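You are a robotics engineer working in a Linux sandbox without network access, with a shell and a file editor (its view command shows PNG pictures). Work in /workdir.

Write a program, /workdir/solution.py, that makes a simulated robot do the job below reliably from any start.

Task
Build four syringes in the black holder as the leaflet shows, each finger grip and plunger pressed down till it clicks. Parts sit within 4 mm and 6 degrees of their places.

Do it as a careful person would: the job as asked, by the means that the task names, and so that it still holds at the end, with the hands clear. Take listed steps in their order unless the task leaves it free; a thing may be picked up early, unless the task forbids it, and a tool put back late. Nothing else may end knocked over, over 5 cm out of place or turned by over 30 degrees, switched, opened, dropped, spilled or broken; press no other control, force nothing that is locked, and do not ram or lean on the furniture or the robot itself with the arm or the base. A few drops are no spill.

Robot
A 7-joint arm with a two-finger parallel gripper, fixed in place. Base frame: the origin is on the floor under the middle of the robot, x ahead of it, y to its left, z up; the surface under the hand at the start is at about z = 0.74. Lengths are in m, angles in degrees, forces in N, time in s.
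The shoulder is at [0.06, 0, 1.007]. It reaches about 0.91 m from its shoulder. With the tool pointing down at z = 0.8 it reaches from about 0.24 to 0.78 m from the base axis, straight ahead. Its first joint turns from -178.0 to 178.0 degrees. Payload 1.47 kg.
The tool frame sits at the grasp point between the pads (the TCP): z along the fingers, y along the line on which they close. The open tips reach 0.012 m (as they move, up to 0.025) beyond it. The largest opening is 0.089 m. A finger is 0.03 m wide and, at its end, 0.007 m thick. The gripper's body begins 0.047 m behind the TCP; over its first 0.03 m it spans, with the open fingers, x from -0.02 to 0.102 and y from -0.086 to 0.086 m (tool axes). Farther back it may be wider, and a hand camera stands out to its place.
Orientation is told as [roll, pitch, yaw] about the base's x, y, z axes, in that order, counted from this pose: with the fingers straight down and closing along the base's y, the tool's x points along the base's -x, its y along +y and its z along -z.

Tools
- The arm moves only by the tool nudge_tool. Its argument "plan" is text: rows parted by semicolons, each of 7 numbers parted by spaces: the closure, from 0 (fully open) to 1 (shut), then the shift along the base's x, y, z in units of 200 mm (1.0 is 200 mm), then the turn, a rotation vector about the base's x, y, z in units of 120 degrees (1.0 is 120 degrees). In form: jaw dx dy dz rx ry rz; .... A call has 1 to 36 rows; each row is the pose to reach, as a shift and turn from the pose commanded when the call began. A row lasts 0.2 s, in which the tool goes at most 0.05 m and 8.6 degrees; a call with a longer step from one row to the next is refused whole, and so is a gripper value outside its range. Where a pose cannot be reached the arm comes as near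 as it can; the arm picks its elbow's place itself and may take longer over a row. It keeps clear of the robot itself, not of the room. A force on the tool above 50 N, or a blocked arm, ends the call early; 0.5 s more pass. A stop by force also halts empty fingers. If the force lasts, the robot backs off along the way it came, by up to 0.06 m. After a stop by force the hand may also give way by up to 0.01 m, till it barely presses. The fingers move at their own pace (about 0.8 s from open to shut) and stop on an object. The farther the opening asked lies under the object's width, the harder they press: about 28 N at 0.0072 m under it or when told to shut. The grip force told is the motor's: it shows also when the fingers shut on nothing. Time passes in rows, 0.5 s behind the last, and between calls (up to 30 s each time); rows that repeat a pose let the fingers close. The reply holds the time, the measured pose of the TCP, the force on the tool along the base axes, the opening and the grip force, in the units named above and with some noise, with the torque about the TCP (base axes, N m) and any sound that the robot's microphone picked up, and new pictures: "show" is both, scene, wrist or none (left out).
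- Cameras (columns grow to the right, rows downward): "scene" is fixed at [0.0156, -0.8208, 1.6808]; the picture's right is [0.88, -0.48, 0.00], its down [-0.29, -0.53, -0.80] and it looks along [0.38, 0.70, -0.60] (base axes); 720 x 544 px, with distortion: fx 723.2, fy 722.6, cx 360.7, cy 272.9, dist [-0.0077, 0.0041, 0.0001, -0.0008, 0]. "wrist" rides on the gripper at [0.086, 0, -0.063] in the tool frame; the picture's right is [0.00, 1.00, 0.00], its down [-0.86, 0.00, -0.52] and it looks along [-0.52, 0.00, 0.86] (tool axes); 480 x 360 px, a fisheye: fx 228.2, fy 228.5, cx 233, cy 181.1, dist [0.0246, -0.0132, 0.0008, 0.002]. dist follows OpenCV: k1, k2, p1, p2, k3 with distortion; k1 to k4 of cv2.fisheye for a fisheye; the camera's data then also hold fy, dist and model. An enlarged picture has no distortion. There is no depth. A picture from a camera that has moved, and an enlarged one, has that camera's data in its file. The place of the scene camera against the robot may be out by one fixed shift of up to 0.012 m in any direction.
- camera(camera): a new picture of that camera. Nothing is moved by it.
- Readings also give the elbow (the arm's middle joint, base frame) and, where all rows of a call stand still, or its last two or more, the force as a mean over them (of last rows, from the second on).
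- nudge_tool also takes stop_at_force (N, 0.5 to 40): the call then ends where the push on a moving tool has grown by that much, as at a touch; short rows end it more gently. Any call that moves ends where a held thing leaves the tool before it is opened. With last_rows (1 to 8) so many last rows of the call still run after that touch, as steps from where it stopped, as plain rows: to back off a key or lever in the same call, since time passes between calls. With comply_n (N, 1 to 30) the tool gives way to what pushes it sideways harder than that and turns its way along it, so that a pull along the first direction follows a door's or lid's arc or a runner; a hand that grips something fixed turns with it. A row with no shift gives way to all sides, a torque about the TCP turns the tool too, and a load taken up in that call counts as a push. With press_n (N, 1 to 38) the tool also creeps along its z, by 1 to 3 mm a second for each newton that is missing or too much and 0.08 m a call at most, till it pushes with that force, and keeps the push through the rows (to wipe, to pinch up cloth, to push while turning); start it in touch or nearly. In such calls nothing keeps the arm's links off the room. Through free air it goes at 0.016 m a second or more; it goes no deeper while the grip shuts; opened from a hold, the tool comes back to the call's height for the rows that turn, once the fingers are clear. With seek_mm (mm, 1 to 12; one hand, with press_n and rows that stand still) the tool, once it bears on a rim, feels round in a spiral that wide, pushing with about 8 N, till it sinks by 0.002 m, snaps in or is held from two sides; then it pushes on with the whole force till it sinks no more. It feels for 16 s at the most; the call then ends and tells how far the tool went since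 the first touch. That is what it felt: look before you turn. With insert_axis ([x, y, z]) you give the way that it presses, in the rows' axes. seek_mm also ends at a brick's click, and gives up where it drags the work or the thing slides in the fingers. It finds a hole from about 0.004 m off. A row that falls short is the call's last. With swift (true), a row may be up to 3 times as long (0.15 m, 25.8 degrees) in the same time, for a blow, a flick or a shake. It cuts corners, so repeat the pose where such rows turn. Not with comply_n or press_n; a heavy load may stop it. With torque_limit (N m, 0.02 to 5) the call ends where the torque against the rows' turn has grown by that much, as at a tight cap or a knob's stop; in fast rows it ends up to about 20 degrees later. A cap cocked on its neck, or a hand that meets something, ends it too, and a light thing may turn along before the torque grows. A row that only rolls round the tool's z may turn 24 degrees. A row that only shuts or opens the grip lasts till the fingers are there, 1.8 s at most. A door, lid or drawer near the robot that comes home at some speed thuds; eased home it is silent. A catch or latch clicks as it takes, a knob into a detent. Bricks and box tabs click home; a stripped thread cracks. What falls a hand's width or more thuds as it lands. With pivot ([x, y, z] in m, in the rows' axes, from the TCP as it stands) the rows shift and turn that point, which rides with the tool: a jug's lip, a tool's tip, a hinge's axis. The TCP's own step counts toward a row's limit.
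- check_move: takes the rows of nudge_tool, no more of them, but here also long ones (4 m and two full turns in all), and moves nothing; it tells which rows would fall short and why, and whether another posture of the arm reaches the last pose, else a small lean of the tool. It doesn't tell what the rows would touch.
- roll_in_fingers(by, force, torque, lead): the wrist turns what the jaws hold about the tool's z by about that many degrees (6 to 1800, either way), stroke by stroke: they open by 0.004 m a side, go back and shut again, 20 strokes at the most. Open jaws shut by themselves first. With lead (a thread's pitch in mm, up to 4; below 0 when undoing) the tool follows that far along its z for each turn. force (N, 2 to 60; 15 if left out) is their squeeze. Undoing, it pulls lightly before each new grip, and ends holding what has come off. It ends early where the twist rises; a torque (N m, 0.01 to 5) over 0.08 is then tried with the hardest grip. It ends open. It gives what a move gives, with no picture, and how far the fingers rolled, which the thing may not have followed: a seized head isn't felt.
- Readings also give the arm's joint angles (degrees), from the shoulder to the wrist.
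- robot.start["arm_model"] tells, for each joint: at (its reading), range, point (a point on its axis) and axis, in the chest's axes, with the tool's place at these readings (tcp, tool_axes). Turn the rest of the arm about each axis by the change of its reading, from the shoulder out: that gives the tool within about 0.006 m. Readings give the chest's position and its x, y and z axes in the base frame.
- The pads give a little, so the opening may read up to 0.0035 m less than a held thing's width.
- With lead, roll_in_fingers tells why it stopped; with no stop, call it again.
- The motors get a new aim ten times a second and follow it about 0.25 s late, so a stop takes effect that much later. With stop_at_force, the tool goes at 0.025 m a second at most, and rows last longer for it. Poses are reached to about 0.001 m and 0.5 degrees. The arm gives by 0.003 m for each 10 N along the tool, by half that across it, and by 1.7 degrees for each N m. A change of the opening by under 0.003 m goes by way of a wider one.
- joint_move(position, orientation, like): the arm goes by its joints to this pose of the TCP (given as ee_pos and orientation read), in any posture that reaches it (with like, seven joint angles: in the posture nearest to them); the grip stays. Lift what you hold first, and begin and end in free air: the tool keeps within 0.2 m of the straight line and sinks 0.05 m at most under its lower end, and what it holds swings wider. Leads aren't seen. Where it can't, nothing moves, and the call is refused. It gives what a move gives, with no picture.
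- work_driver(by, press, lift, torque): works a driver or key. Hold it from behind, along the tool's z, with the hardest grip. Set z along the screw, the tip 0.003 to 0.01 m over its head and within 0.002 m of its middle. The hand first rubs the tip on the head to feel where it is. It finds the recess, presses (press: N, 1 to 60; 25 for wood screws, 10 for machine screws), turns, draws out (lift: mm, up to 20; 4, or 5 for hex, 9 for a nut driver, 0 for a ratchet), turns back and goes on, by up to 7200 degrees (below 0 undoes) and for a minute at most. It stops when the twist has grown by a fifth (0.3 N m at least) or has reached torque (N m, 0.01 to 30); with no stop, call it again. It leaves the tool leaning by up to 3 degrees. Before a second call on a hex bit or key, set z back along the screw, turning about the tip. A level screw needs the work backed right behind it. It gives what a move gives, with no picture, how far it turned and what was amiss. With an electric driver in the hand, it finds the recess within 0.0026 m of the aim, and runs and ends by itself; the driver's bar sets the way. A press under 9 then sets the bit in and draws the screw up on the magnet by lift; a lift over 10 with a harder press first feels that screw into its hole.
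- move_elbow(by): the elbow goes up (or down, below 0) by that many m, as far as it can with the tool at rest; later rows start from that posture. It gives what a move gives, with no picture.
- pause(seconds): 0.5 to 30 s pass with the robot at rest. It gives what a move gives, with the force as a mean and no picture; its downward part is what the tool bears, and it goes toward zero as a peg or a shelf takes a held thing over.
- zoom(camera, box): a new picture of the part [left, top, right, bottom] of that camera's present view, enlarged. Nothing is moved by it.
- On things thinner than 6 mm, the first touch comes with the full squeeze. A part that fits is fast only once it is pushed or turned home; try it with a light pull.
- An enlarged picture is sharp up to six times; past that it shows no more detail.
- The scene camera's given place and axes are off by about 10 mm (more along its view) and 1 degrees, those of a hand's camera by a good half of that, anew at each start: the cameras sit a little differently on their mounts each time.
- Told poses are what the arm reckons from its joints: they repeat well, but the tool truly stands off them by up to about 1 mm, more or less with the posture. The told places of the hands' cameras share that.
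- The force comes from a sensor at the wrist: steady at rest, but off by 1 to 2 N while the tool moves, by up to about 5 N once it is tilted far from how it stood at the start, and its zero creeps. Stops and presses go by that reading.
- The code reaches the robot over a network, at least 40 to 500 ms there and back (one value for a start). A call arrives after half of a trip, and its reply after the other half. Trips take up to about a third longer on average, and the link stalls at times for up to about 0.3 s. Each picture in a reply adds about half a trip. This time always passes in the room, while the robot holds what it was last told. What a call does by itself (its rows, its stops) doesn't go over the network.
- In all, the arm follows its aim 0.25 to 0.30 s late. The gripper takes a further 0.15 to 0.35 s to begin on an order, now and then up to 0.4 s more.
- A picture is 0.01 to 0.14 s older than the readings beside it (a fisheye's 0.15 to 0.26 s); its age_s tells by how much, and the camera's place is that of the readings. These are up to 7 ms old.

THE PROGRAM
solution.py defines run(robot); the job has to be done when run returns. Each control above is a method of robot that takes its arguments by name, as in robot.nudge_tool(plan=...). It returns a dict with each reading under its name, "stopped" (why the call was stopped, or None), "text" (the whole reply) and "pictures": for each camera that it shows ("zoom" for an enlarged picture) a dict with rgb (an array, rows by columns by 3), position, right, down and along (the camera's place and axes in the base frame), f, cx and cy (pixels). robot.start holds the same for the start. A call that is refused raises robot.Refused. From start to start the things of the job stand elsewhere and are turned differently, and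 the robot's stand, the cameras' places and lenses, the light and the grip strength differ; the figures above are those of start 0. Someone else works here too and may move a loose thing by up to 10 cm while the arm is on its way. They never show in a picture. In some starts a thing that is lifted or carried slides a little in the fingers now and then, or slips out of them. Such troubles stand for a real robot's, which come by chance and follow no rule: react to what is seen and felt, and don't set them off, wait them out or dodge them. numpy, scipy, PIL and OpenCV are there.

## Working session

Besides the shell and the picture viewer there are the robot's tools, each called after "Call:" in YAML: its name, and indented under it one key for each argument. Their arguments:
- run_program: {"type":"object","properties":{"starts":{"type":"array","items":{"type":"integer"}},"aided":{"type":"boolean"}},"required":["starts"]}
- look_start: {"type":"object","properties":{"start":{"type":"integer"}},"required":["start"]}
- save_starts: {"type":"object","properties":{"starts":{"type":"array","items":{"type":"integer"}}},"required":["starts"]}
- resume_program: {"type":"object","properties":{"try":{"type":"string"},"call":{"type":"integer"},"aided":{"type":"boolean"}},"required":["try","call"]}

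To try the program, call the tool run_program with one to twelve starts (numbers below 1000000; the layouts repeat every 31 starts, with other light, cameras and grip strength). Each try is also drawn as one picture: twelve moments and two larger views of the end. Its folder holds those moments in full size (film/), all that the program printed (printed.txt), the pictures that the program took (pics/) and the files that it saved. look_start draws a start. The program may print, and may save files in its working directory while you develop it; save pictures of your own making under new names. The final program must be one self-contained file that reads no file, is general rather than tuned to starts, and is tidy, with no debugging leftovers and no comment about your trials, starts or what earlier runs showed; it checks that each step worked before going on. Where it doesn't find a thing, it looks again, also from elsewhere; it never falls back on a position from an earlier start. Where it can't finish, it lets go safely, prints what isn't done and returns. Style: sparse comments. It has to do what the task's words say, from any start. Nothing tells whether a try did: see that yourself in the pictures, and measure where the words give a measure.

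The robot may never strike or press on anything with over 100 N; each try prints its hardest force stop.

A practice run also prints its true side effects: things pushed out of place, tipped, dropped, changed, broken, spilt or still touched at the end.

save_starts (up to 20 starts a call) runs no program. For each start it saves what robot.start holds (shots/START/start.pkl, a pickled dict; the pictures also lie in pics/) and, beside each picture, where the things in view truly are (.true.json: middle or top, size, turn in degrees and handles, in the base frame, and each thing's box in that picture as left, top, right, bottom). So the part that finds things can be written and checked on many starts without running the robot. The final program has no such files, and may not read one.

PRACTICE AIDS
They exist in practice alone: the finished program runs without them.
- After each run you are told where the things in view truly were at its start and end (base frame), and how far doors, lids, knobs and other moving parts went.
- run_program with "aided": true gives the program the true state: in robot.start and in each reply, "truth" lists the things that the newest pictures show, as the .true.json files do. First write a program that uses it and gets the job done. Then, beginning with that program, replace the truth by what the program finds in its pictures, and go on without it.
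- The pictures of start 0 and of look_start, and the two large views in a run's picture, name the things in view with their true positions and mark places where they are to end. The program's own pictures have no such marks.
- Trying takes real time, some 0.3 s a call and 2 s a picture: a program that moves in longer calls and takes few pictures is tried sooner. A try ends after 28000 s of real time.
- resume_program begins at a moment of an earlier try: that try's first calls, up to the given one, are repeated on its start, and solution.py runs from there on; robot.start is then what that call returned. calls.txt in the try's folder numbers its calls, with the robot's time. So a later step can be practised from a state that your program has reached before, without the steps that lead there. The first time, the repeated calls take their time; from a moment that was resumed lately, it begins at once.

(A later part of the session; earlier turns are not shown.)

Call:
run_program:
  starts: [288,297,298,301,303,304,306,307,308,309,319,315]

```text
start 288: the program ran to its end; ended at 752 s after 391 calls; force stops 0; side effects: none; picture: runs/043_start288/film.png
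truly, at the start (base frame, m): glass barrel middle [0.66, 0.13, 0.793], turned 101.0 degrees; glass barrel middle [0.475, 0.361, 0.793], turned -21.0 degrees; glass barrel middle [0.532, 0.34, 0.793], turned -21.0 degrees; glass barrel middle [0.541, 0.06, 0.759], turned 108.0 degrees; finger grip middle [0.417, 0.212, 0.745], turned -178.0 degrees; plunger middle [0.632, -0.209, 0.807], turned -78.0 degrees; finger grip middle [0.656, 0.172, 0.745], turned 159.0 degrees; plunger middle [0.642, -0.258, 0.807], turned -58.0 degrees; finger grip middle [0.376, 0.129, 0.745], turned 172.0 degrees; plunger middle [0.652, -0.307, 0.807], turned -38.0 degrees; finger grip middle [0.363, -0.168, 0.745], turned -13.0 degrees; plunger middle [0.663, -0.356, 0.807], turned -18.0 degrees; plunger stand middle [0.647, -0.283, 0.755], turned 12.0 degrees
truly, at the end (base frame, m): glass barrel middle [0.538, -0.102, 0.801], turned 102.0 degrees; glass barrel middle [0.538, -0.037, 0.801], turned 129.0 degrees; glass barrel middle [0.538, 0.218, 0.802], turned 5.0 degrees; glass barrel middle [0.538, 0.153, 0.801], turned 74.0 degrees; finger grip middle [0.538, -0.102, 0.855], turned 89.0 degrees; plunger middle [0.538, -0.102, 0.83], turned -168.0 degrees; finger grip middle [0.538, 0.218, 0.855], turned -92.0 degrees; plunger middle [0.538, 0.218, 0.83], turned -148.0 degrees; finger grip middle [0.538, -0.037, 0.855], turned 90.0 degrees; plunger middle [0.538, -0.037, 0.83], turned -143.0 degrees; finger grip middle [0.538, 0.153, 0.855], turned 90.0 degrees; plunger middle [0.538, 0.153, 0.83], turned 87.0 degrees; barrel stand middle [0.608, 0.358, 0.767], turned 0.0 degrees; leaflet middle [0.812, 0.165, 0.873], turned -90.0 degrees
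[169 t=328] REFUSED joint_move it found no way there; nothing moved
[391 t=752] All four syringes are built.
[391 t=752] real 1516 cpu 50 pics 101 MB 291

start 297: the program ran to its end; ended at 838 s after 443 calls; force stops 0; side effects: none; picture: runs/043_start297/film.png
truly, at the start (base frame, m): glass barrel middle [0.481, 0.169, 0.793], turned 171.0 degrees; glass barrel middle [0.553, 0.068, 0.759], turned -83.0 degrees; glass barrel middle [0.702, 0.071, 0.793], turned -24.0 degrees; glass barrel middle [0.615, 0.261, 0.76], turned 60.0 degrees; finger grip middle [0.508, -0.023, 0.745], turned 25.0 degrees; plunger middle [0.653, -0.252, 0.807], turned -74.0 degrees; finger grip middle [0.407, -0.018, 0.745], turned -163.0 degrees; plunger middle [0.666, -0.3, 0.807], turned -54.0 degrees; finger grip middle [0.452, 0.167, 0.745], turned 106.0 degrees; plunger middle [0.68, -0.348, 0.807], turned -34.0 degrees; finger grip middle [0.54, -0.255, 0.745], turned 126.0 degrees; plunger middle [0.694, -0.396, 0.807], turned -14.0 degrees
truly, at the end (base frame, m): glass barrel middle [0.588, -0.152, 0.801], turned 1.0 degrees; glass barrel middle [0.588, 0.103, 0.801], turned -173.0 degrees; glass barrel middle [0.588, -0.087, 0.801], turned 128.0 degrees; glass barrel middle [0.588, 0.168, 0.801], turned 57.0 degrees; finger grip middle [0.588, -0.087, 0.855], turned 90.0 degrees; plunger middle [0.588, -0.152, 0.83], turned -17.0 degrees; finger grip middle [0.588, -0.152, 0.855], turned -90.0 degrees; plunger middle [0.588, 0.103, 0.83], turned -144.0 degrees; finger grip middle [0.588, 0.103, 0.855], turned 90.0 degrees; plunger middle [0.588, -0.087, 0.83], turned 26.0 degrees; finger grip middle [0.588, 0.168, 0.855], turned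 -90.0 degrees; plunger middle [0.588, 0.168, 0.83], turned 31.0 degrees; barrel stand middle [0.676, 0.259, 0.767], turned -1.0 degrees
[173 t=352] REFUSED joint_move it found no way there; nothing moved
[250 t=492] Setback: a finger grip is not where it was.
[277 t=519] looked around for finger grip
[359 t=671] Setback: a plunger is not where it was.
[443 t=838] All four syringes are built.
[443 t=838] real 1574 cpu 46 pics 124 MB 290

start 298: the program ran to its end; ended at 649 s after 381 calls; force stops 0; side effects: none; picture: runs/043_start298/film.png
truly, at the start (base frame, m): glass barrel middle [0.475, 0.284, 0.793], turned 12.0 degrees; glass barrel middle [0.396, 0.171, 0.793], turned -118.0 degrees; glass barrel middle [0.49, 0.099, 0.793], turned -169.0 degrees; glass barrel middle [0.627, 0.014, 0.793], turned 22.0 degrees; finger grip middle [0.64, 0.142, 0.745], turned 58.0 degrees; plunger middle [0.706, -0.237, 0.807], turned -100.0 degrees; finger grip middle [0.42, 0.124, 0.745], turned -37.0 degrees; plunger middle [0.698, -0.286, 0.807], turned -80.0 degrees; finger grip middle [0.409, -0.126, 0.745], turned 119.0 degrees; plunger middle [0.689, -0.335, 0.807], turned -60.0 degrees; finger grip middle [0.402, 0.207, 0.745], turned 136.0 degrees; plunger middle [0.681, -0.385, 0.807], turned -40.0 degrees; barrel stand middle [0.608, 0.308, 0.767], turned 0.0 degrees
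truly, at the end (base frame, m): glass barrel middle [0.538, 0.168, 0.801], turned -11.0 degrees; glass barrel middle [0.538, -0.152, 0.801], turned -127.0 degrees; glass barrel middle [0.538, -0.087, 0.802], turned -112.0 degrees; glass barrel middle [0.538, 0.103, 0.801], turned 67.0 degrees; finger grip middle [0.539, -0.087, 0.855], turned -93.0 degrees; plunger middle [0.538, 0.168, 0.83], turned -145.0 degrees; finger grip middle [0.538, 0.103, 0.855], turned -91.0 degrees; plunger middle [0.538, 0.103, 0.83], turned -155.0 degrees; finger grip middle [0.538, -0.152, 0.855], turned 92.0 degrees; plunger middle [0.538, -0.152, 0.83], turned -165.0 degrees; finger grip middle [0.538, 0.168, 0.855], turned -89.0 degrees; plunger middle [0.538, -0.087, 0.83], turned 5.0 degrees; barrel stand middle [0.608, 0.308, 0.767], turned 0.0 degrees; leaflet middle [0.793, 0.106, 0.873], turned -92.0 degrees
[245 t=414] seek snap
[381 t=649] All four syringes are built.
[381 t=649] real 1385 cpu 45 pics 101 MB 299

start 301: the program ran to its end; ended at 819 s after 432 calls; force stops 0; side effects: none; picture: runs/043_start301/film.png
truly, at the start (base frame, m): glass barrel middle [0.788, -0.247, 0.793], turned 97.0 degrees; glass barrel middle [0.443, -0.425, 0.759], turned 41.0 degrees; glass barrel middle [0.415, -0.266, 0.793], turned -107.0 degrees; glass barrel middle [0.728, -0.142, 0.793], turned 180.0 degrees; finger grip middle [0.41, -0.547, 0.745], turned -137.0 degrees; plunger middle [0.363, -0.607, 0.807], turned -139.0 degrees; finger grip middle [0.162, -0.454, 0.745], turned 140.0 degrees; plunger middle [0.326, -0.64, 0.807], turned -119.0 degrees; finger grip middle [0.242, -0.36, 0.745], turned 151.0 degrees; plunger middle [0.288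, -0.672, 0.807], turned -99.0 degrees; finger grip middle [0.164, -0.647, 0.745], turned 168.0 degrees; plunger middle [0.25, -0.705, 0.807], turned -79.0 degrees; plunger stand middle [0.307, -0.656, 0.755], turned -49.0 degrees
truly, at the end (base frame, m): glass barrel middle [0.319, -0.512, 0.801], turned -82.0 degrees; glass barrel middle [0.453, -0.378, 0.801], turned 138.0 degrees; glass barrel middle [0.273, -0.558, 0.801], turned -153.0 degrees; glass barrel middle [0.5, -0.332, 0.801], turned 72.0 degrees; finger grip middle [0.453, -0.378, 0.855], turned 45.0 degrees; plunger middle [0.5, -0.332, 0.83], turned 146.0 degrees; finger grip middle [0.273, -0.558, 0.855], turned -134.0 degrees; plunger middle [0.319, -0.512, 0.83], turned -14.0 degrees; finger grip middle [0.319, -0.512, 0.855], turned 46.0 degrees; plunger middle [0.453, -0.378, 0.83], turned 6.0 degrees; finger grip middle [0.5, -0.332, 0.855], turned -134.0 degrees; plunger middle [0.273, -0.558, 0.83], turned 41.0 degrees; barrel stand middle [0.637, -0.23, 0.767], turned -38.0 degrees
[177 t=350] ASIDE barrel
[207 t=408] nudge_tool n: row 2 (row 2: the arm is stretched; short by 0.031 m and 0.0 degrees) [-73.9, 78.5, 44.2, 20.7, 7.8, 122.4, 63.2]
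[208 t=408] nudge_tool n: row 1 (row 1: the arm is stretched; short by 0.011 m and 0.0 degrees) [-74.3, 76.6, 44.4, 21.2, 8.8, 123.3, 64.6]
[209 t=421] worked free [ 0.335 -0.318  1.07 ] [-82.  58.  51.  46.  12. 146.  65.]
[264 t=514] seek snap
[390 t=739] Setback: a plunger is not where it was.
[432 t=819] All four syringes are built.
[432 t=819] real 1695 cpu 50 pics 109 MB 280

start 303: the program ran to its end; ended at 799 s after 393 calls; force stops 0; side effects: none; picture: runs/043_start303/film.png
truly, at the start (base frame, m): glass barrel middle [0.609, 0.447, 0.793], turned 58.0 degrees; glass barrel middle [0.498, 0.214, 0.793], turned 161.0 degrees; glass barrel middle [0.58, 0.037, 0.759], turned 94.0 degrees; glass barrel middle [0.703, -0.024, 0.793], turned 25.0 degrees; finger grip middle [0.519, 0.095, 0.745], turned 40.0 degrees; plunger middle [0.678, -0.206, 0.807], turned -103.0 degrees; finger grip middle [0.676, 0.042, 0.745], turned 102.0 degrees; plunger middle [0.667, -0.255, 0.807], turned -83.0 degrees; finger grip middle [0.412, -0.117, 0.745], turned 160.0 degrees; plunger middle [0.656, -0.304, 0.807], turned -63.0 degrees; finger grip middle [0.694, -0.1, 0.745], turned -126.0 degrees; plunger middle [0.645, -0.353, 0.807], turned -43.0 degrees
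truly, at the end (base frame, m): glass barrel middle [0.588, -0.087, 0.801], turned 10.0 degrees; glass barrel middle [0.588, 0.168, 0.801], turned -124.0 degrees; glass barrel middle [0.588, 0.103, 0.801], turned 81.0 degrees; glass barrel middle [0.588, -0.152, 0.801], turned -124.0 degrees; finger grip middle [0.588, 0.168, 0.855], turned 90.0 degrees; plunger middle [0.588, -0.087, 0.83], turned 2.0 degrees; finger grip middle [0.588, 0.103, 0.855], turned 91.0 degrees; plunger middle [0.588, -0.152, 0.83], turned 157.0 degrees; finger grip middle [0.588, -0.152, 0.855], turned 90.0 degrees; plunger middle [0.588, 0.103, 0.83], turned 39.0 degrees; finger grip middle [0.588, -0.087, 0.855], turned 88.0 degrees; plunger middle [0.588, 0.168, 0.83], turned 59.0 degrees; barrel stand middle [0.658, 0.308, 0.767], turned 0.0 degrees
[357 t=727] CORRECTED finger grip astray 1.4 mm 0.5 deg
[393 t=799] All four syringes are built.
[393 t=799] real 1652 cpu 53 pics 103 MB 298

start 304: the program ran to its end; ended at 701 s after 384 calls; force stops 0; side effects: none; picture: runs/043_start304/film.png
truly, at the start (base frame, m): glass barrel middle [0.412, 0.342, 0.793], turned -155.0 degrees; glass barrel middle [0.471, 0.283, 0.793], turned 109.0 degrees; glass barrel middle [0.438, 0.174, 0.793], turned -60.0 degrees; glass barrel middle [0.657, 0.309, 0.793], turned 17.0 degrees; finger grip middle [0.637, -0.005, 0.745], turned -18.0 degrees; plunger middle [0.568, -0.17, 0.807], turned -109.0 degrees; finger grip middle [0.438, 0.272, 0.745], turned -15.0 degrees; plunger middle [0.551, -0.217, 0.807], turned -89.0 degrees; finger grip middle [0.445, -0.046, 0.745], turned -131.0 degrees; plunger middle [0.535, -0.264, 0.807], turned -69.0 degrees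; finger grip middle [0.671, -0.131, 0.745], turned 54.0 degrees; plunger middle [0.518, -0.311, 0.807], turned -49.0 degrees
truly, at the end (base frame, m): glass barrel middle [0.538, 0.013, 0.801], turned 130.0 degrees; glass barrel middle [0.538, -0.052, 0.802], turned -43.0 degrees; glass barrel middle [0.538, 0.203, 0.801], turned -135.0 degrees; glass barrel middle [0.538, 0.268, 0.801], turned -105.0 degrees; finger grip middle [0.538, -0.052, 0.855], turned -91.0 degrees; plunger middle [0.538, -0.052, 0.83], turned 176.0 degrees; finger grip middle [0.538, 0.268, 0.855], turned -90.0 degrees; plunger middle [0.538, 0.203, 0.83], turned -179.0 degrees; finger grip middle [0.538, 0.203, 0.855], turned 90.0 degrees; plunger middle [0.538, 0.268, 0.83], turned -145.0 degrees; finger grip middle [0.538, 0.013, 0.855], turned -91.0 degrees; plunger middle [0.538, 0.013, 0.83], turned -79.0 degrees; barrel stand middle [0.608, 0.408, 0.767], turned 0.0 degrees
[384 t=701] All four syringes are built.
[384 t=701] real 1538 cpu 48 pics 101 MB 291

start 306: the program ran to its end; ended at 755 s after 412 calls; force stops 0; side effects: none; picture: runs/043_start306/film.png
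truly, at the start (base frame, m): glass barrel middle [0.592, 0.262, 0.793], turned -32.0 degrees; glass barrel middle [0.656, 0.083, 0.759], turned 44.0 degrees; glass barrel middle [0.505, 0.24, 0.793], turned 121.0 degrees; glass barrel middle [0.462, 0.113, 0.793], turned 81.0 degrees; finger grip middle [0.6, 0.338, 0.745], turned 172.0 degrees; plunger middle [0.598, -0.18, 0.807], turned -96.0 degrees; finger grip middle [0.515, 0.269, 0.745], turned 107.0 degrees; plunger middle [0.593, -0.23, 0.807], turned -76.0 degrees; finger grip middle [0.719, 0.018, 0.745], turned 55.0 degrees; plunger middle [0.588, -0.28, 0.807], turned -56.0 degrees; finger grip middle [0.482, -0.041, 0.745], turned 106.0 degrees; plunger middle [0.583, -0.329, 0.807], turned -36.0 degrees; plunger stand middle [0.591, -0.255, 0.755], turned -6.0 degrees
truly, at the end (base frame, m): glass barrel middle [0.638, 0.218, 0.801], turned -90.0 degrees; glass barrel middle [0.638, 0.153, 0.801], turned 100.0 degrees; glass barrel middle [0.638, -0.102, 0.802], turned 120.0 degrees; glass barrel middle [0.638, -0.037, 0.801], turned -157.0 degrees; finger grip middle [0.639, -0.102, 0.855], turned -90.0 degrees; plunger middle [0.638, -0.037, 0.83], turned -6.0 degrees; finger grip middle [0.638, 0.218, 0.855], turned -89.0 degrees; plunger middle [0.638, 0.153, 0.83], turned -166.0 degrees; finger grip middle [0.638, -0.037, 0.855], turned 92.0 degrees; plunger middle [0.638, -0.102, 0.83], turned 49.0 degrees; finger grip middle [0.638, 0.153, 0.855], turned 87.0 degrees; plunger middle [0.638, 0.218, 0.83], turned 85.0 degrees
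[174 t=319] ASIDE barrel
[237 t=451] seek snap
[412 t=755] All four syringes are built.
[412 t=755] real 1525 cpu 61 pics 106 MB 298

start 307: the program ran to its end; ended at 685 s after 383 calls; force stops 0; side effects: none; picture: runs/043_start307/film.png
truly, at the start (base frame, m): glass barrel middle [0.45, 0.334, 0.793], turned 79.0 degrees; glass barrel middle [0.477, 0.184, 0.793], turned 120.0 degrees; glass barrel middle [0.587, 0.074, 0.793], turned 78.0 degrees; glass barrel middle [0.601, -0.022, 0.755], turned -53.0 degrees; finger grip middle [0.436, 0.106, 0.745], turned 37.0 degrees; plunger middle [0.557, -0.258, 0.807], turned -73.0 degrees; finger grip middle [0.419, 0.301, 0.745], turned 24.0 degrees; plunger middle [0.571, -0.306, 0.807], turned -53.0 degrees; finger grip middle [0.342, 0.075, 0.745], turned -46.0 degrees; plunger middle [0.586, -0.354, 0.807], turned -33.0 degrees; finger grip middle [0.646, -0.021, 0.745], turned 21.0 degrees; plunger middle [0.6, -0.402, 0.807], turned -13.0 degrees; plunger stand middle [0.579, -0.33, 0.755], turned 17.0 degrees
truly, at the end (base frame, m): glass barrel middle [0.538, -0.152, 0.801], turned -166.0 degrees; glass barrel middle [0.538, 0.168, 0.801], turned -168.0 degrees; glass barrel middle [0.538, -0.087, 0.801], turned -69.0 degrees; finger grip middle [0.538, -0.152, 0.855], turned -90.0 degrees; plunger middle [0.538, -0.152, 0.83], turned 2.0 degrees; finger grip middle [0.538, 0.168, 0.855], turned -91.0 degrees; plunger middle [0.538, 0.168, 0.83], turned 22.0 degrees; finger grip middle [0.538, 0.103, 0.855], turned 91.0 degrees; plunger middle [0.538, -0.087, 0.83], turned -63.0 degrees; finger grip middle [0.538, -0.087, 0.855], turned -91.0 degrees; plunger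 middle [0.538, 0.103, 0.83], turned 59.0 degrees; barrel stand middle [0.608, 0.308, 0.767], turned 0.0 degrees; leaflet middle [0.819, 0.002, 0.873], turned -89.0 degrees
[383 t=684] All four syringes are built.
[383 t=684] real 1496 cpu 47 pics 102 MB 280

start 308: the program ran to its end; ended at 731 s after 389 calls; force stops 0; side effects: none; picture: runs/043_start308/film.png
truly, at the start (base frame, m): glass barrel middle [0.585, 0.436, 0.793], turned 14.0 degrees; glass barrel middle [0.517, 0.445, 0.793], turned 145.0 degrees; glass barrel middle [0.573, 0.078, 0.759], turned -55.0 degrees; glass barrel middle [0.47, 0.265, 0.793], turned -179.0 degrees; finger grip middle [0.666, 0.065, 0.745], turned 143.0 degrees; plunger middle [0.734, -0.149, 0.807], turned -122.0 degrees; finger grip middle [0.399, 0.288, 0.745], turned 89.0 degrees; plunger middle [0.707, -0.191, 0.807], turned -102.0 degrees; finger grip middle [0.55, -0.147, 0.745], turned 115.0 degrees; plunger middle [0.68, -0.234, 0.807], turned -82.0 degrees; finger grip middle [0.44, 0.1, 0.745], turned 105.0 degrees; plunger middle [0.654, -0.276, 0.807], turned -62.0 degrees
truly, at the end (base frame, m): glass barrel middle [0.588, 0.203, 0.801], turned -78.0 degrees; glass barrel middle [0.588, -0.052, 0.801], turned -21.0 degrees; glass barrel middle [0.588, 0.013, 0.801], turned -55.0 degrees; glass barrel middle [0.588, 0.268, 0.801], turned 180.0 degrees; finger grip middle [0.588, 0.013, 0.855], turned 90.0 degrees; plunger middle [0.588, -0.052, 0.83], turned -47.0 degrees; finger grip middle [0.588, 0.268, 0.855], turned -91.0 degrees; plunger middle [0.588, 0.013, 0.83], turned 18.0 degrees; finger grip middle [0.588, -0.052, 0.855], turned 89.0 degrees; plunger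 middle [0.588, 0.203, 0.83], turned -158.0 degrees; finger grip middle [0.588, 0.203, 0.855], turned -90.0 degrees; plunger middle [0.588, 0.268, 0.83], turned 58.0 degrees; barrel stand middle [0.658, 0.408, 0.767], turned 0.0 degrees
[389 t=731] All four syringes are built.
[389 t=731] real 1573 cpu 44 pics 102 MB 291

start 309: the program ran to its end; ended at 734 s after 384 calls; force stops 0; side effects: none; picture: runs/043_start309/film.png
truly, at the start (base frame, m): glass barrel middle [0.531, 0.537, 0.793], turned 169.0 degrees; glass barrel middle [0.583, 0.381, 0.793], turned -176.0 degrees; glass barrel middle [0.433, 0.375, 0.793], turned 149.0 degrees; glass barrel middle [0.665, 0.061, 0.793], turned -152.0 degrees; finger grip middle [0.424, 0.257, 0.745], turned 42.0 degrees; plunger middle [0.69, -0.144, 0.807], turned -114.0 degrees; finger grip middle [0.539, -0.138, 0.745], turned 167.0 degrees; plunger middle [0.67, -0.19, 0.807], turned -94.0 degrees; finger grip middle [0.429, -0.035, 0.745], turned -168.0 degrees; plunger middle [0.649, -0.235, 0.807], turned -74.0 degrees; finger grip middle [0.646, 0.08, 0.745], turned 19.0 degrees; plunger middle [0.629, -0.281, 0.807], turned -54.0 degrees
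truly, at the end (base frame, m): glass barrel middle [0.538, -0.052, 0.801], turned -161.0 degrees; glass barrel middle [0.538, 0.203, 0.801], turned 177.0 degrees; glass barrel middle [0.538, 0.268, 0.801], turned -142.0 degrees; glass barrel middle [0.538, 0.013, 0.801], turned 177.0 degrees; finger grip middle [0.538, 0.268, 0.855], turned 89.0 degrees; plunger middle [0.538, 0.013, 0.83], turned -159.0 degrees; finger grip middle [0.538, -0.052, 0.855], turned -90.0 degrees; plunger middle [0.538, 0.203, 0.83], turned 41.0 degrees; finger grip middle [0.538, 0.013, 0.855], turned -90.0 degrees; plunger middle [0.538, 0.268, 0.83], turned -119.0 degrees; finger grip middle [0.538, 0.203, 0.855], turned -90.0 degrees; plunger middle [0.538, -0.052, 0.83], turned 51.0 degrees; barrel stand middle [0.622, 0.422, 0.767], turned 9.0 degrees
[208 t=409] seek snap
[384 t=734] All four syringes are built.
[384 t=734] real 1505 cpu 45 pics 101 MB 296

start 319: the program ran to its end; ended at 696 s after 385 calls; force stops 0; side effects: none; picture: runs/043_start319/film.png
truly, at the start (base frame, m): glass barrel middle [0.66, 0.13, 0.793], turned 101.0 degrees; glass barrel middle [0.475, 0.361, 0.793], turned -21.0 degrees; glass barrel middle [0.532, 0.34, 0.793], turned -21.0 degrees; glass barrel middle [0.541, 0.06, 0.759], turned 108.0 degrees; finger grip middle [0.417, 0.212, 0.745], turned -178.0 degrees; plunger middle [0.632, -0.209, 0.807], turned -78.0 degrees; finger grip middle [0.656, 0.172, 0.745], turned 159.0 degrees; plunger middle [0.642, -0.258, 0.807], turned -58.0 degrees; finger grip middle [0.376, 0.129, 0.745], turned 172.0 degrees; plunger middle [0.652, -0.307, 0.807], turned -38.0 degrees; finger grip middle [0.363, -0.168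, 0.745], turned -13.0 degrees; plunger middle [0.663, -0.356, 0.807], turned -18.0 degrees; leaflet middle [0.812, 0.165, 0.873], turned -90.0 degrees; barrel stand middle [0.608, 0.358, 0.767], turned 0.0 degrees; plunger stand middle [0.647, -0.283, 0.755], turned 12.0 degrees
truly, at the end (base frame, m): glass barrel middle [0.538, -0.102, 0.801], turned -45.0 degrees; glass barrel middle [0.538, -0.037, 0.801], turned -35.0 degrees; glass barrel middle [0.538, 0.218, 0.801], turned -153.0 degrees; glass barrel middle [0.538, 0.153, 0.801], turned 90.0 degrees; finger grip middle [0.538, -0.037, 0.855], turned 90.0 degrees; plunger middle [0.538, -0.102, 0.83], turned -33.0 degrees; finger grip middle [0.538, 0.218, 0.855], turned -87.0 degrees; plunger middle [0.538, 0.153, 0.83], turned 17.0 degrees; finger grip middle [0.538, -0.102, 0.855], turned 90.0 degrees; plunger middle [0.538, -0.037, 0.83], turned 37.0 degrees; finger grip middle [0.538, 0.153, 0.855], turned -91.0 degrees; plunger middle [0.538, 0.218, 0.83], turned 57.0 degrees; barrel stand middle [0.608, 0.358, 0.767], turned 0.0 degrees; leaflet middle [0.812, 0.165, 0.873], turned -90.0 degrees
[385 t=696] All four syringes are built.
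[385 t=696] real 1464 cpu 49 pics 101 MB 280

start 315: the program ran to its end; ended at 778 s after 389 calls; force stops 0; side effects: none; picture: runs/043_start315/film.png
truly, at the start (base frame, m): glass barrel middle [0.464, 0.133, 0.793], turned 19.0 degrees; glass barrel middle [0.553, 0.36, 0.793], turned -17.0 degrees; glass barrel middle [0.469, 0.281, 0.753], turned 140.0 degrees; glass barrel middle [0.552, 0.512, 0.793], turned -152.0 degrees; finger grip middle [0.508, 0.346, 0.745], turned -20.0 degrees; plunger middle [0.651, -0.197, 0.807], turned -86.0 degrees; finger grip middle [0.386, 0.255, 0.745], turned 104.0 degrees; plunger middle [0.655, -0.247, 0.807], turned -66.0 degrees; finger grip middle [0.656, 0.137, 0.745], turned 168.0 degrees; plunger middle [0.658, -0.297, 0.807], turned -46.0 degrees; finger grip middle [0.424, -0.188, 0.745], turned -40.0 degrees; plunger middle [0.662, -0.347, 0.807], turned -26.0 degrees
truly, at the end (base frame, m): glass barrel middle [0.538, -0.037, 0.801], turned -86.0 degrees; glass barrel middle [0.538, -0.102, 0.801], turned 135.0 degrees; glass barrel middle [0.538, 0.218, 0.801], turned -126.0 degrees; glass barrel middle [0.538, 0.153, 0.802], turned -169.0 degrees; finger grip middle [0.538, 0.218, 0.855], turned -90.0 degrees; plunger middle [0.538, 0.153, 0.83], turned 49.0 degrees; finger grip middle [0.538, 0.153, 0.855], turned -91.0 degrees; plunger middle [0.538, -0.102, 0.83], turned 24.0 degrees; finger grip middle [0.538, -0.037, 0.855], turned -90.0 degrees; plunger middle [0.538, -0.037, 0.83], turned -136.0 degrees; finger grip middle [0.538, -0.102, 0.855], turned -90.0 degrees; plunger middle [0.538, 0.218, 0.83], turned -101.0 degrees; barrel stand middle [0.605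, 0.358, 0.767], turned 4.0 degrees
[389 t=778] All four syringes are built.
[389 t=778] real 1546 cpu 50 pics 102 MB 277
```

Call:
look_start:
  start: 21

```text
clock: 0.0
ee_pos: [0.459, -0.1186, 1.0387]
orientation: [0.0, 0.0, 0.1]
wrist_force: [0.0, 0.0, 0.0]
torque: [0.0, 0.0, 0.0]
width: 0.0888
grasp_force: 0.1
joint angles: [-41.3, -13.2, 22.2, 117.9, 5.1, 74.5, 158.9]
elbow: [0.058, 0.028, 1.3031]
chest position: [-0.0, 0.0, 1.0069]
chest axes: [[1.0, 0.0004, 0.0], [-0.0004, 1.0, 0.0], [0.0, 0.0, 1.0]]
pictures: runs/044_start21/pics/000_scene.png, runs/044_start21/pics/000_wrist.png
```

View /workdir/runs/044_start21/pics/000_scene.png

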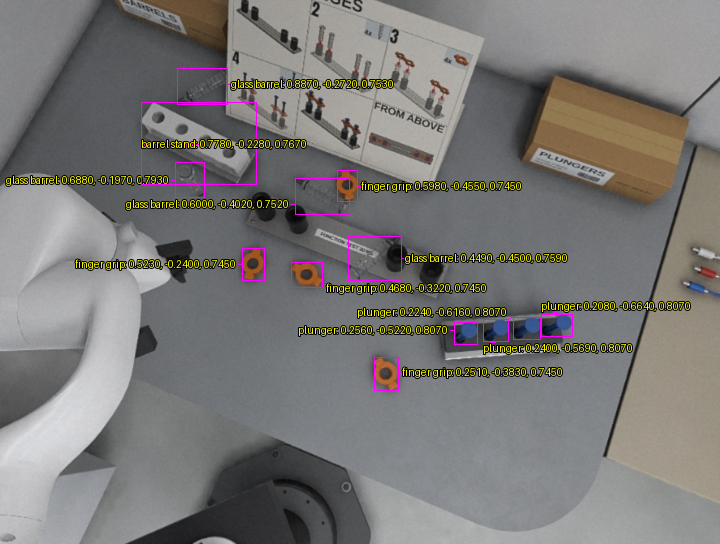

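```bash
cd /workdir; grep -n "REFUSED" -B4 -A6 runs/043_start288/calls.log | cut -c1-250;  grep -n "REFUSED" -B4 -A6 runs/043_start297/calls.log | cut -c1-250; cat runs/027_start176/printed.txt | uniq -c | tail -20
```

```text
203-## [165 t=314] PICKED barrel swing -60.0 roll 0.0 at [-64.6   0.   63.5] w 23/33 width 0.0219 q [-23.  61.  53.  75. -41.  96.  16.]
204-166 nudge_tool 3 {'stop_at_force': 8} 315.6 [0.5729, 0.069, 0.7872] [0.3, -30.6, -163.4] [0.7, 0.1, -0.4] 0.0219 [-23.1, 60.9, 52.8, 75.0, -40.7, 96.9, 15.6] None None
205-167 nudge_tool 26 {} 321.7 [0.5594, 0.151, 0.988] [-0.1, 60.0, 177.7] [0.4, 0.2, -0.3] 0.0219 [-109.0, 15.5, 129.9, 140.0, -112.5, 29.1, 116.9] None None
206-168 nudge_tool 27 {} 327.9 [0.4619, 0.1219, 1.0699] [0.1, -0.2, 79.9] [0.2, 0.2, -0.4] 0.0219 [-102.2, 20.2, 128.7, 111.7, -15.6, 81.5, 130.7] None None
207:## [169 t=328] REFUSED joint_move it found no way there; nothing moved
208-## [169 t=328] unwound [-102.   20.  129.  112.  -16.   82.  131.]
209-170 nudge_tool 27 {} 334.1 [0.5595, 0.1513, 0.9878] [-0.2, 59.8, 177.7] [0.4, 0.3, -0.3] 0.0219 [-108.7, 15.6, 129.6, 140.0, -112.6, 28.9, 116.8] None None
210-171 nudge_tool 5 {} 335.8 [0.5595, 0.1509, 0.9321] [-0.2, 59.9, 177.7] [0.4, 0.8, -0.3] 0.0219 [-105.1, 4.4, 124.8, 139.5, -126.3, 26.0, 137.4] None None
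211-172 pause  {'seconds': 0.5} 337.0 [0.5593, 0.1511, 0.9322] [-0.3, 59.8, 177.7] [0.6, 0.3, -0.2] 0.0219 [-105.1, 4.5, 124.8, 139.5, -126.2, 26.0, 137.4] None None
212-173 zoom  {'camera': 'wrist', 'box': [152, 140, 312, 301]} None None None None None None None None
213-## [173 t=337]   fit barrel v[55] ok q=0.53/0.53 [0.5818 0.1496 0.9002] tilt 0.7
209-## [169 t=340] PICKED barrel swing 45.0 roll 0.0 at [69.6  0.  90.2] w 32/52 width 0.0307 q [-15.  37.  26. 160.  12. -65. -16.]
210-170 nudge_tool 3 {'stop_at_force': 8} 340.9 [0.4924, 0.0616, 0.774] [-0.1, 49.7, -174.5] [-0.9, 0.4, -0.6] 0.0307 [-14.7, 35.8, 26.3, 160.1, 12.0, -64.4, -15.8] None None
211-171 nudge_tool 33 {} 348.4 [0.5926, 0.0889, 1.0133] [-0.1, -44.7, 112.7] [0.1, 0.1, -1.4] 0.0307 [133.3, -40.3, -121.3, 80.9, 9.5, 87.9, 74.6] None None
212-172 nudge_tool 14 {} 351.9 [0.4742, 0.0692, 1.0707] [0.2, 0.1, 115.0] [0.0, 0.2, -0.5] 0.0307 [120.6, 24.1, -123.6, 111.2, 19.9, 83.2, 57.0] None None
213:## [173 t=352] REFUSED joint_move it found no way there; nothing moved
214-## [173 t=352] unwound [ 121.   24. -124.  111.   20.   83.   57.]
215-174 nudge_tool 14 {} 355.7 [0.5927, 0.0891, 1.0132] [0.0, -44.9, 112.2] [0.3, 0.4, -1.3] 0.0307 [131.9, -41.5, -118.9, 81.3, 8.1, 87.4, 76.0] None None
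216-175 nudge_tool 5 {} 357.5 [0.5927, 0.0888, 0.9567] [0.0, -44.9, 112.1] [0.5, 0.2, -1.5] 0.0307 [132.1, -43.5, -121.5, 87.1, 7.0, 80.9, 72.5] None None
217-176 pause  {'seconds': 0.5} 358.7 [0.5926, 0.0889, 0.9569] [0.0, -44.9, 112.2] [0.4, 0.2, -1.3] 0.0307 [132.1, -43.5, -121.5, 87.0, 7.0, 81.0, 72.5] None None
218-177 zoom  {'camera': 'wrist', 'box': [83, 33, 380, 330]} None None None None None None None None
219-## [177 t=359]   fit barrel v[56] ok q=0.96/0.96 [0.5871 0.1017 0.8974] tilt 1.4
      1 [409 t=708] surveyed again
      1 [415 t=743] Setback: no barrel can be reached.
      1 [422 t=753] Setback: no barrel can be reached.
      1 [431 t=781] Setback: no barrel can be reached.
      1 [436 t=796] Setback: a barrel cannot be seen from close by.
      1 [514 t=856] surveyed again
      1 [517 t=887] Setback: a barrel cannot be seen from close by.
      1 [518 t=889] Setback: a barrel cannot be seen from close by.
      1 [528 t=912] Setback: a barrel cannot be seen from close by.
      1 [610 t=994] surveyed again
      1 [617 t=1037] Setback: no barrel can be reached.
      1 [626 t=1067] Setback: no barrel can be reached.
      1 [636 t=1097] Setback: no barrel can be reached.
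      1 [644 t=1116] Setback: no barrel can be reached.
      1 [648 t=1123] Setback: a barrel cannot be seen from close by.
      1 [720 t=1174] surveyed again
      1 [727 t=1216] Setback: no barrel can be reached.
      1 [775 t=1308] seek snap
      1 [884 t=1506] Not done: 1 x barrel not fitted; 1 x finger grip not fitted; 1 x plunger not fitted.
      1 [884 t=1506] real 2023 cpu 220 pics 439 MB 437
```

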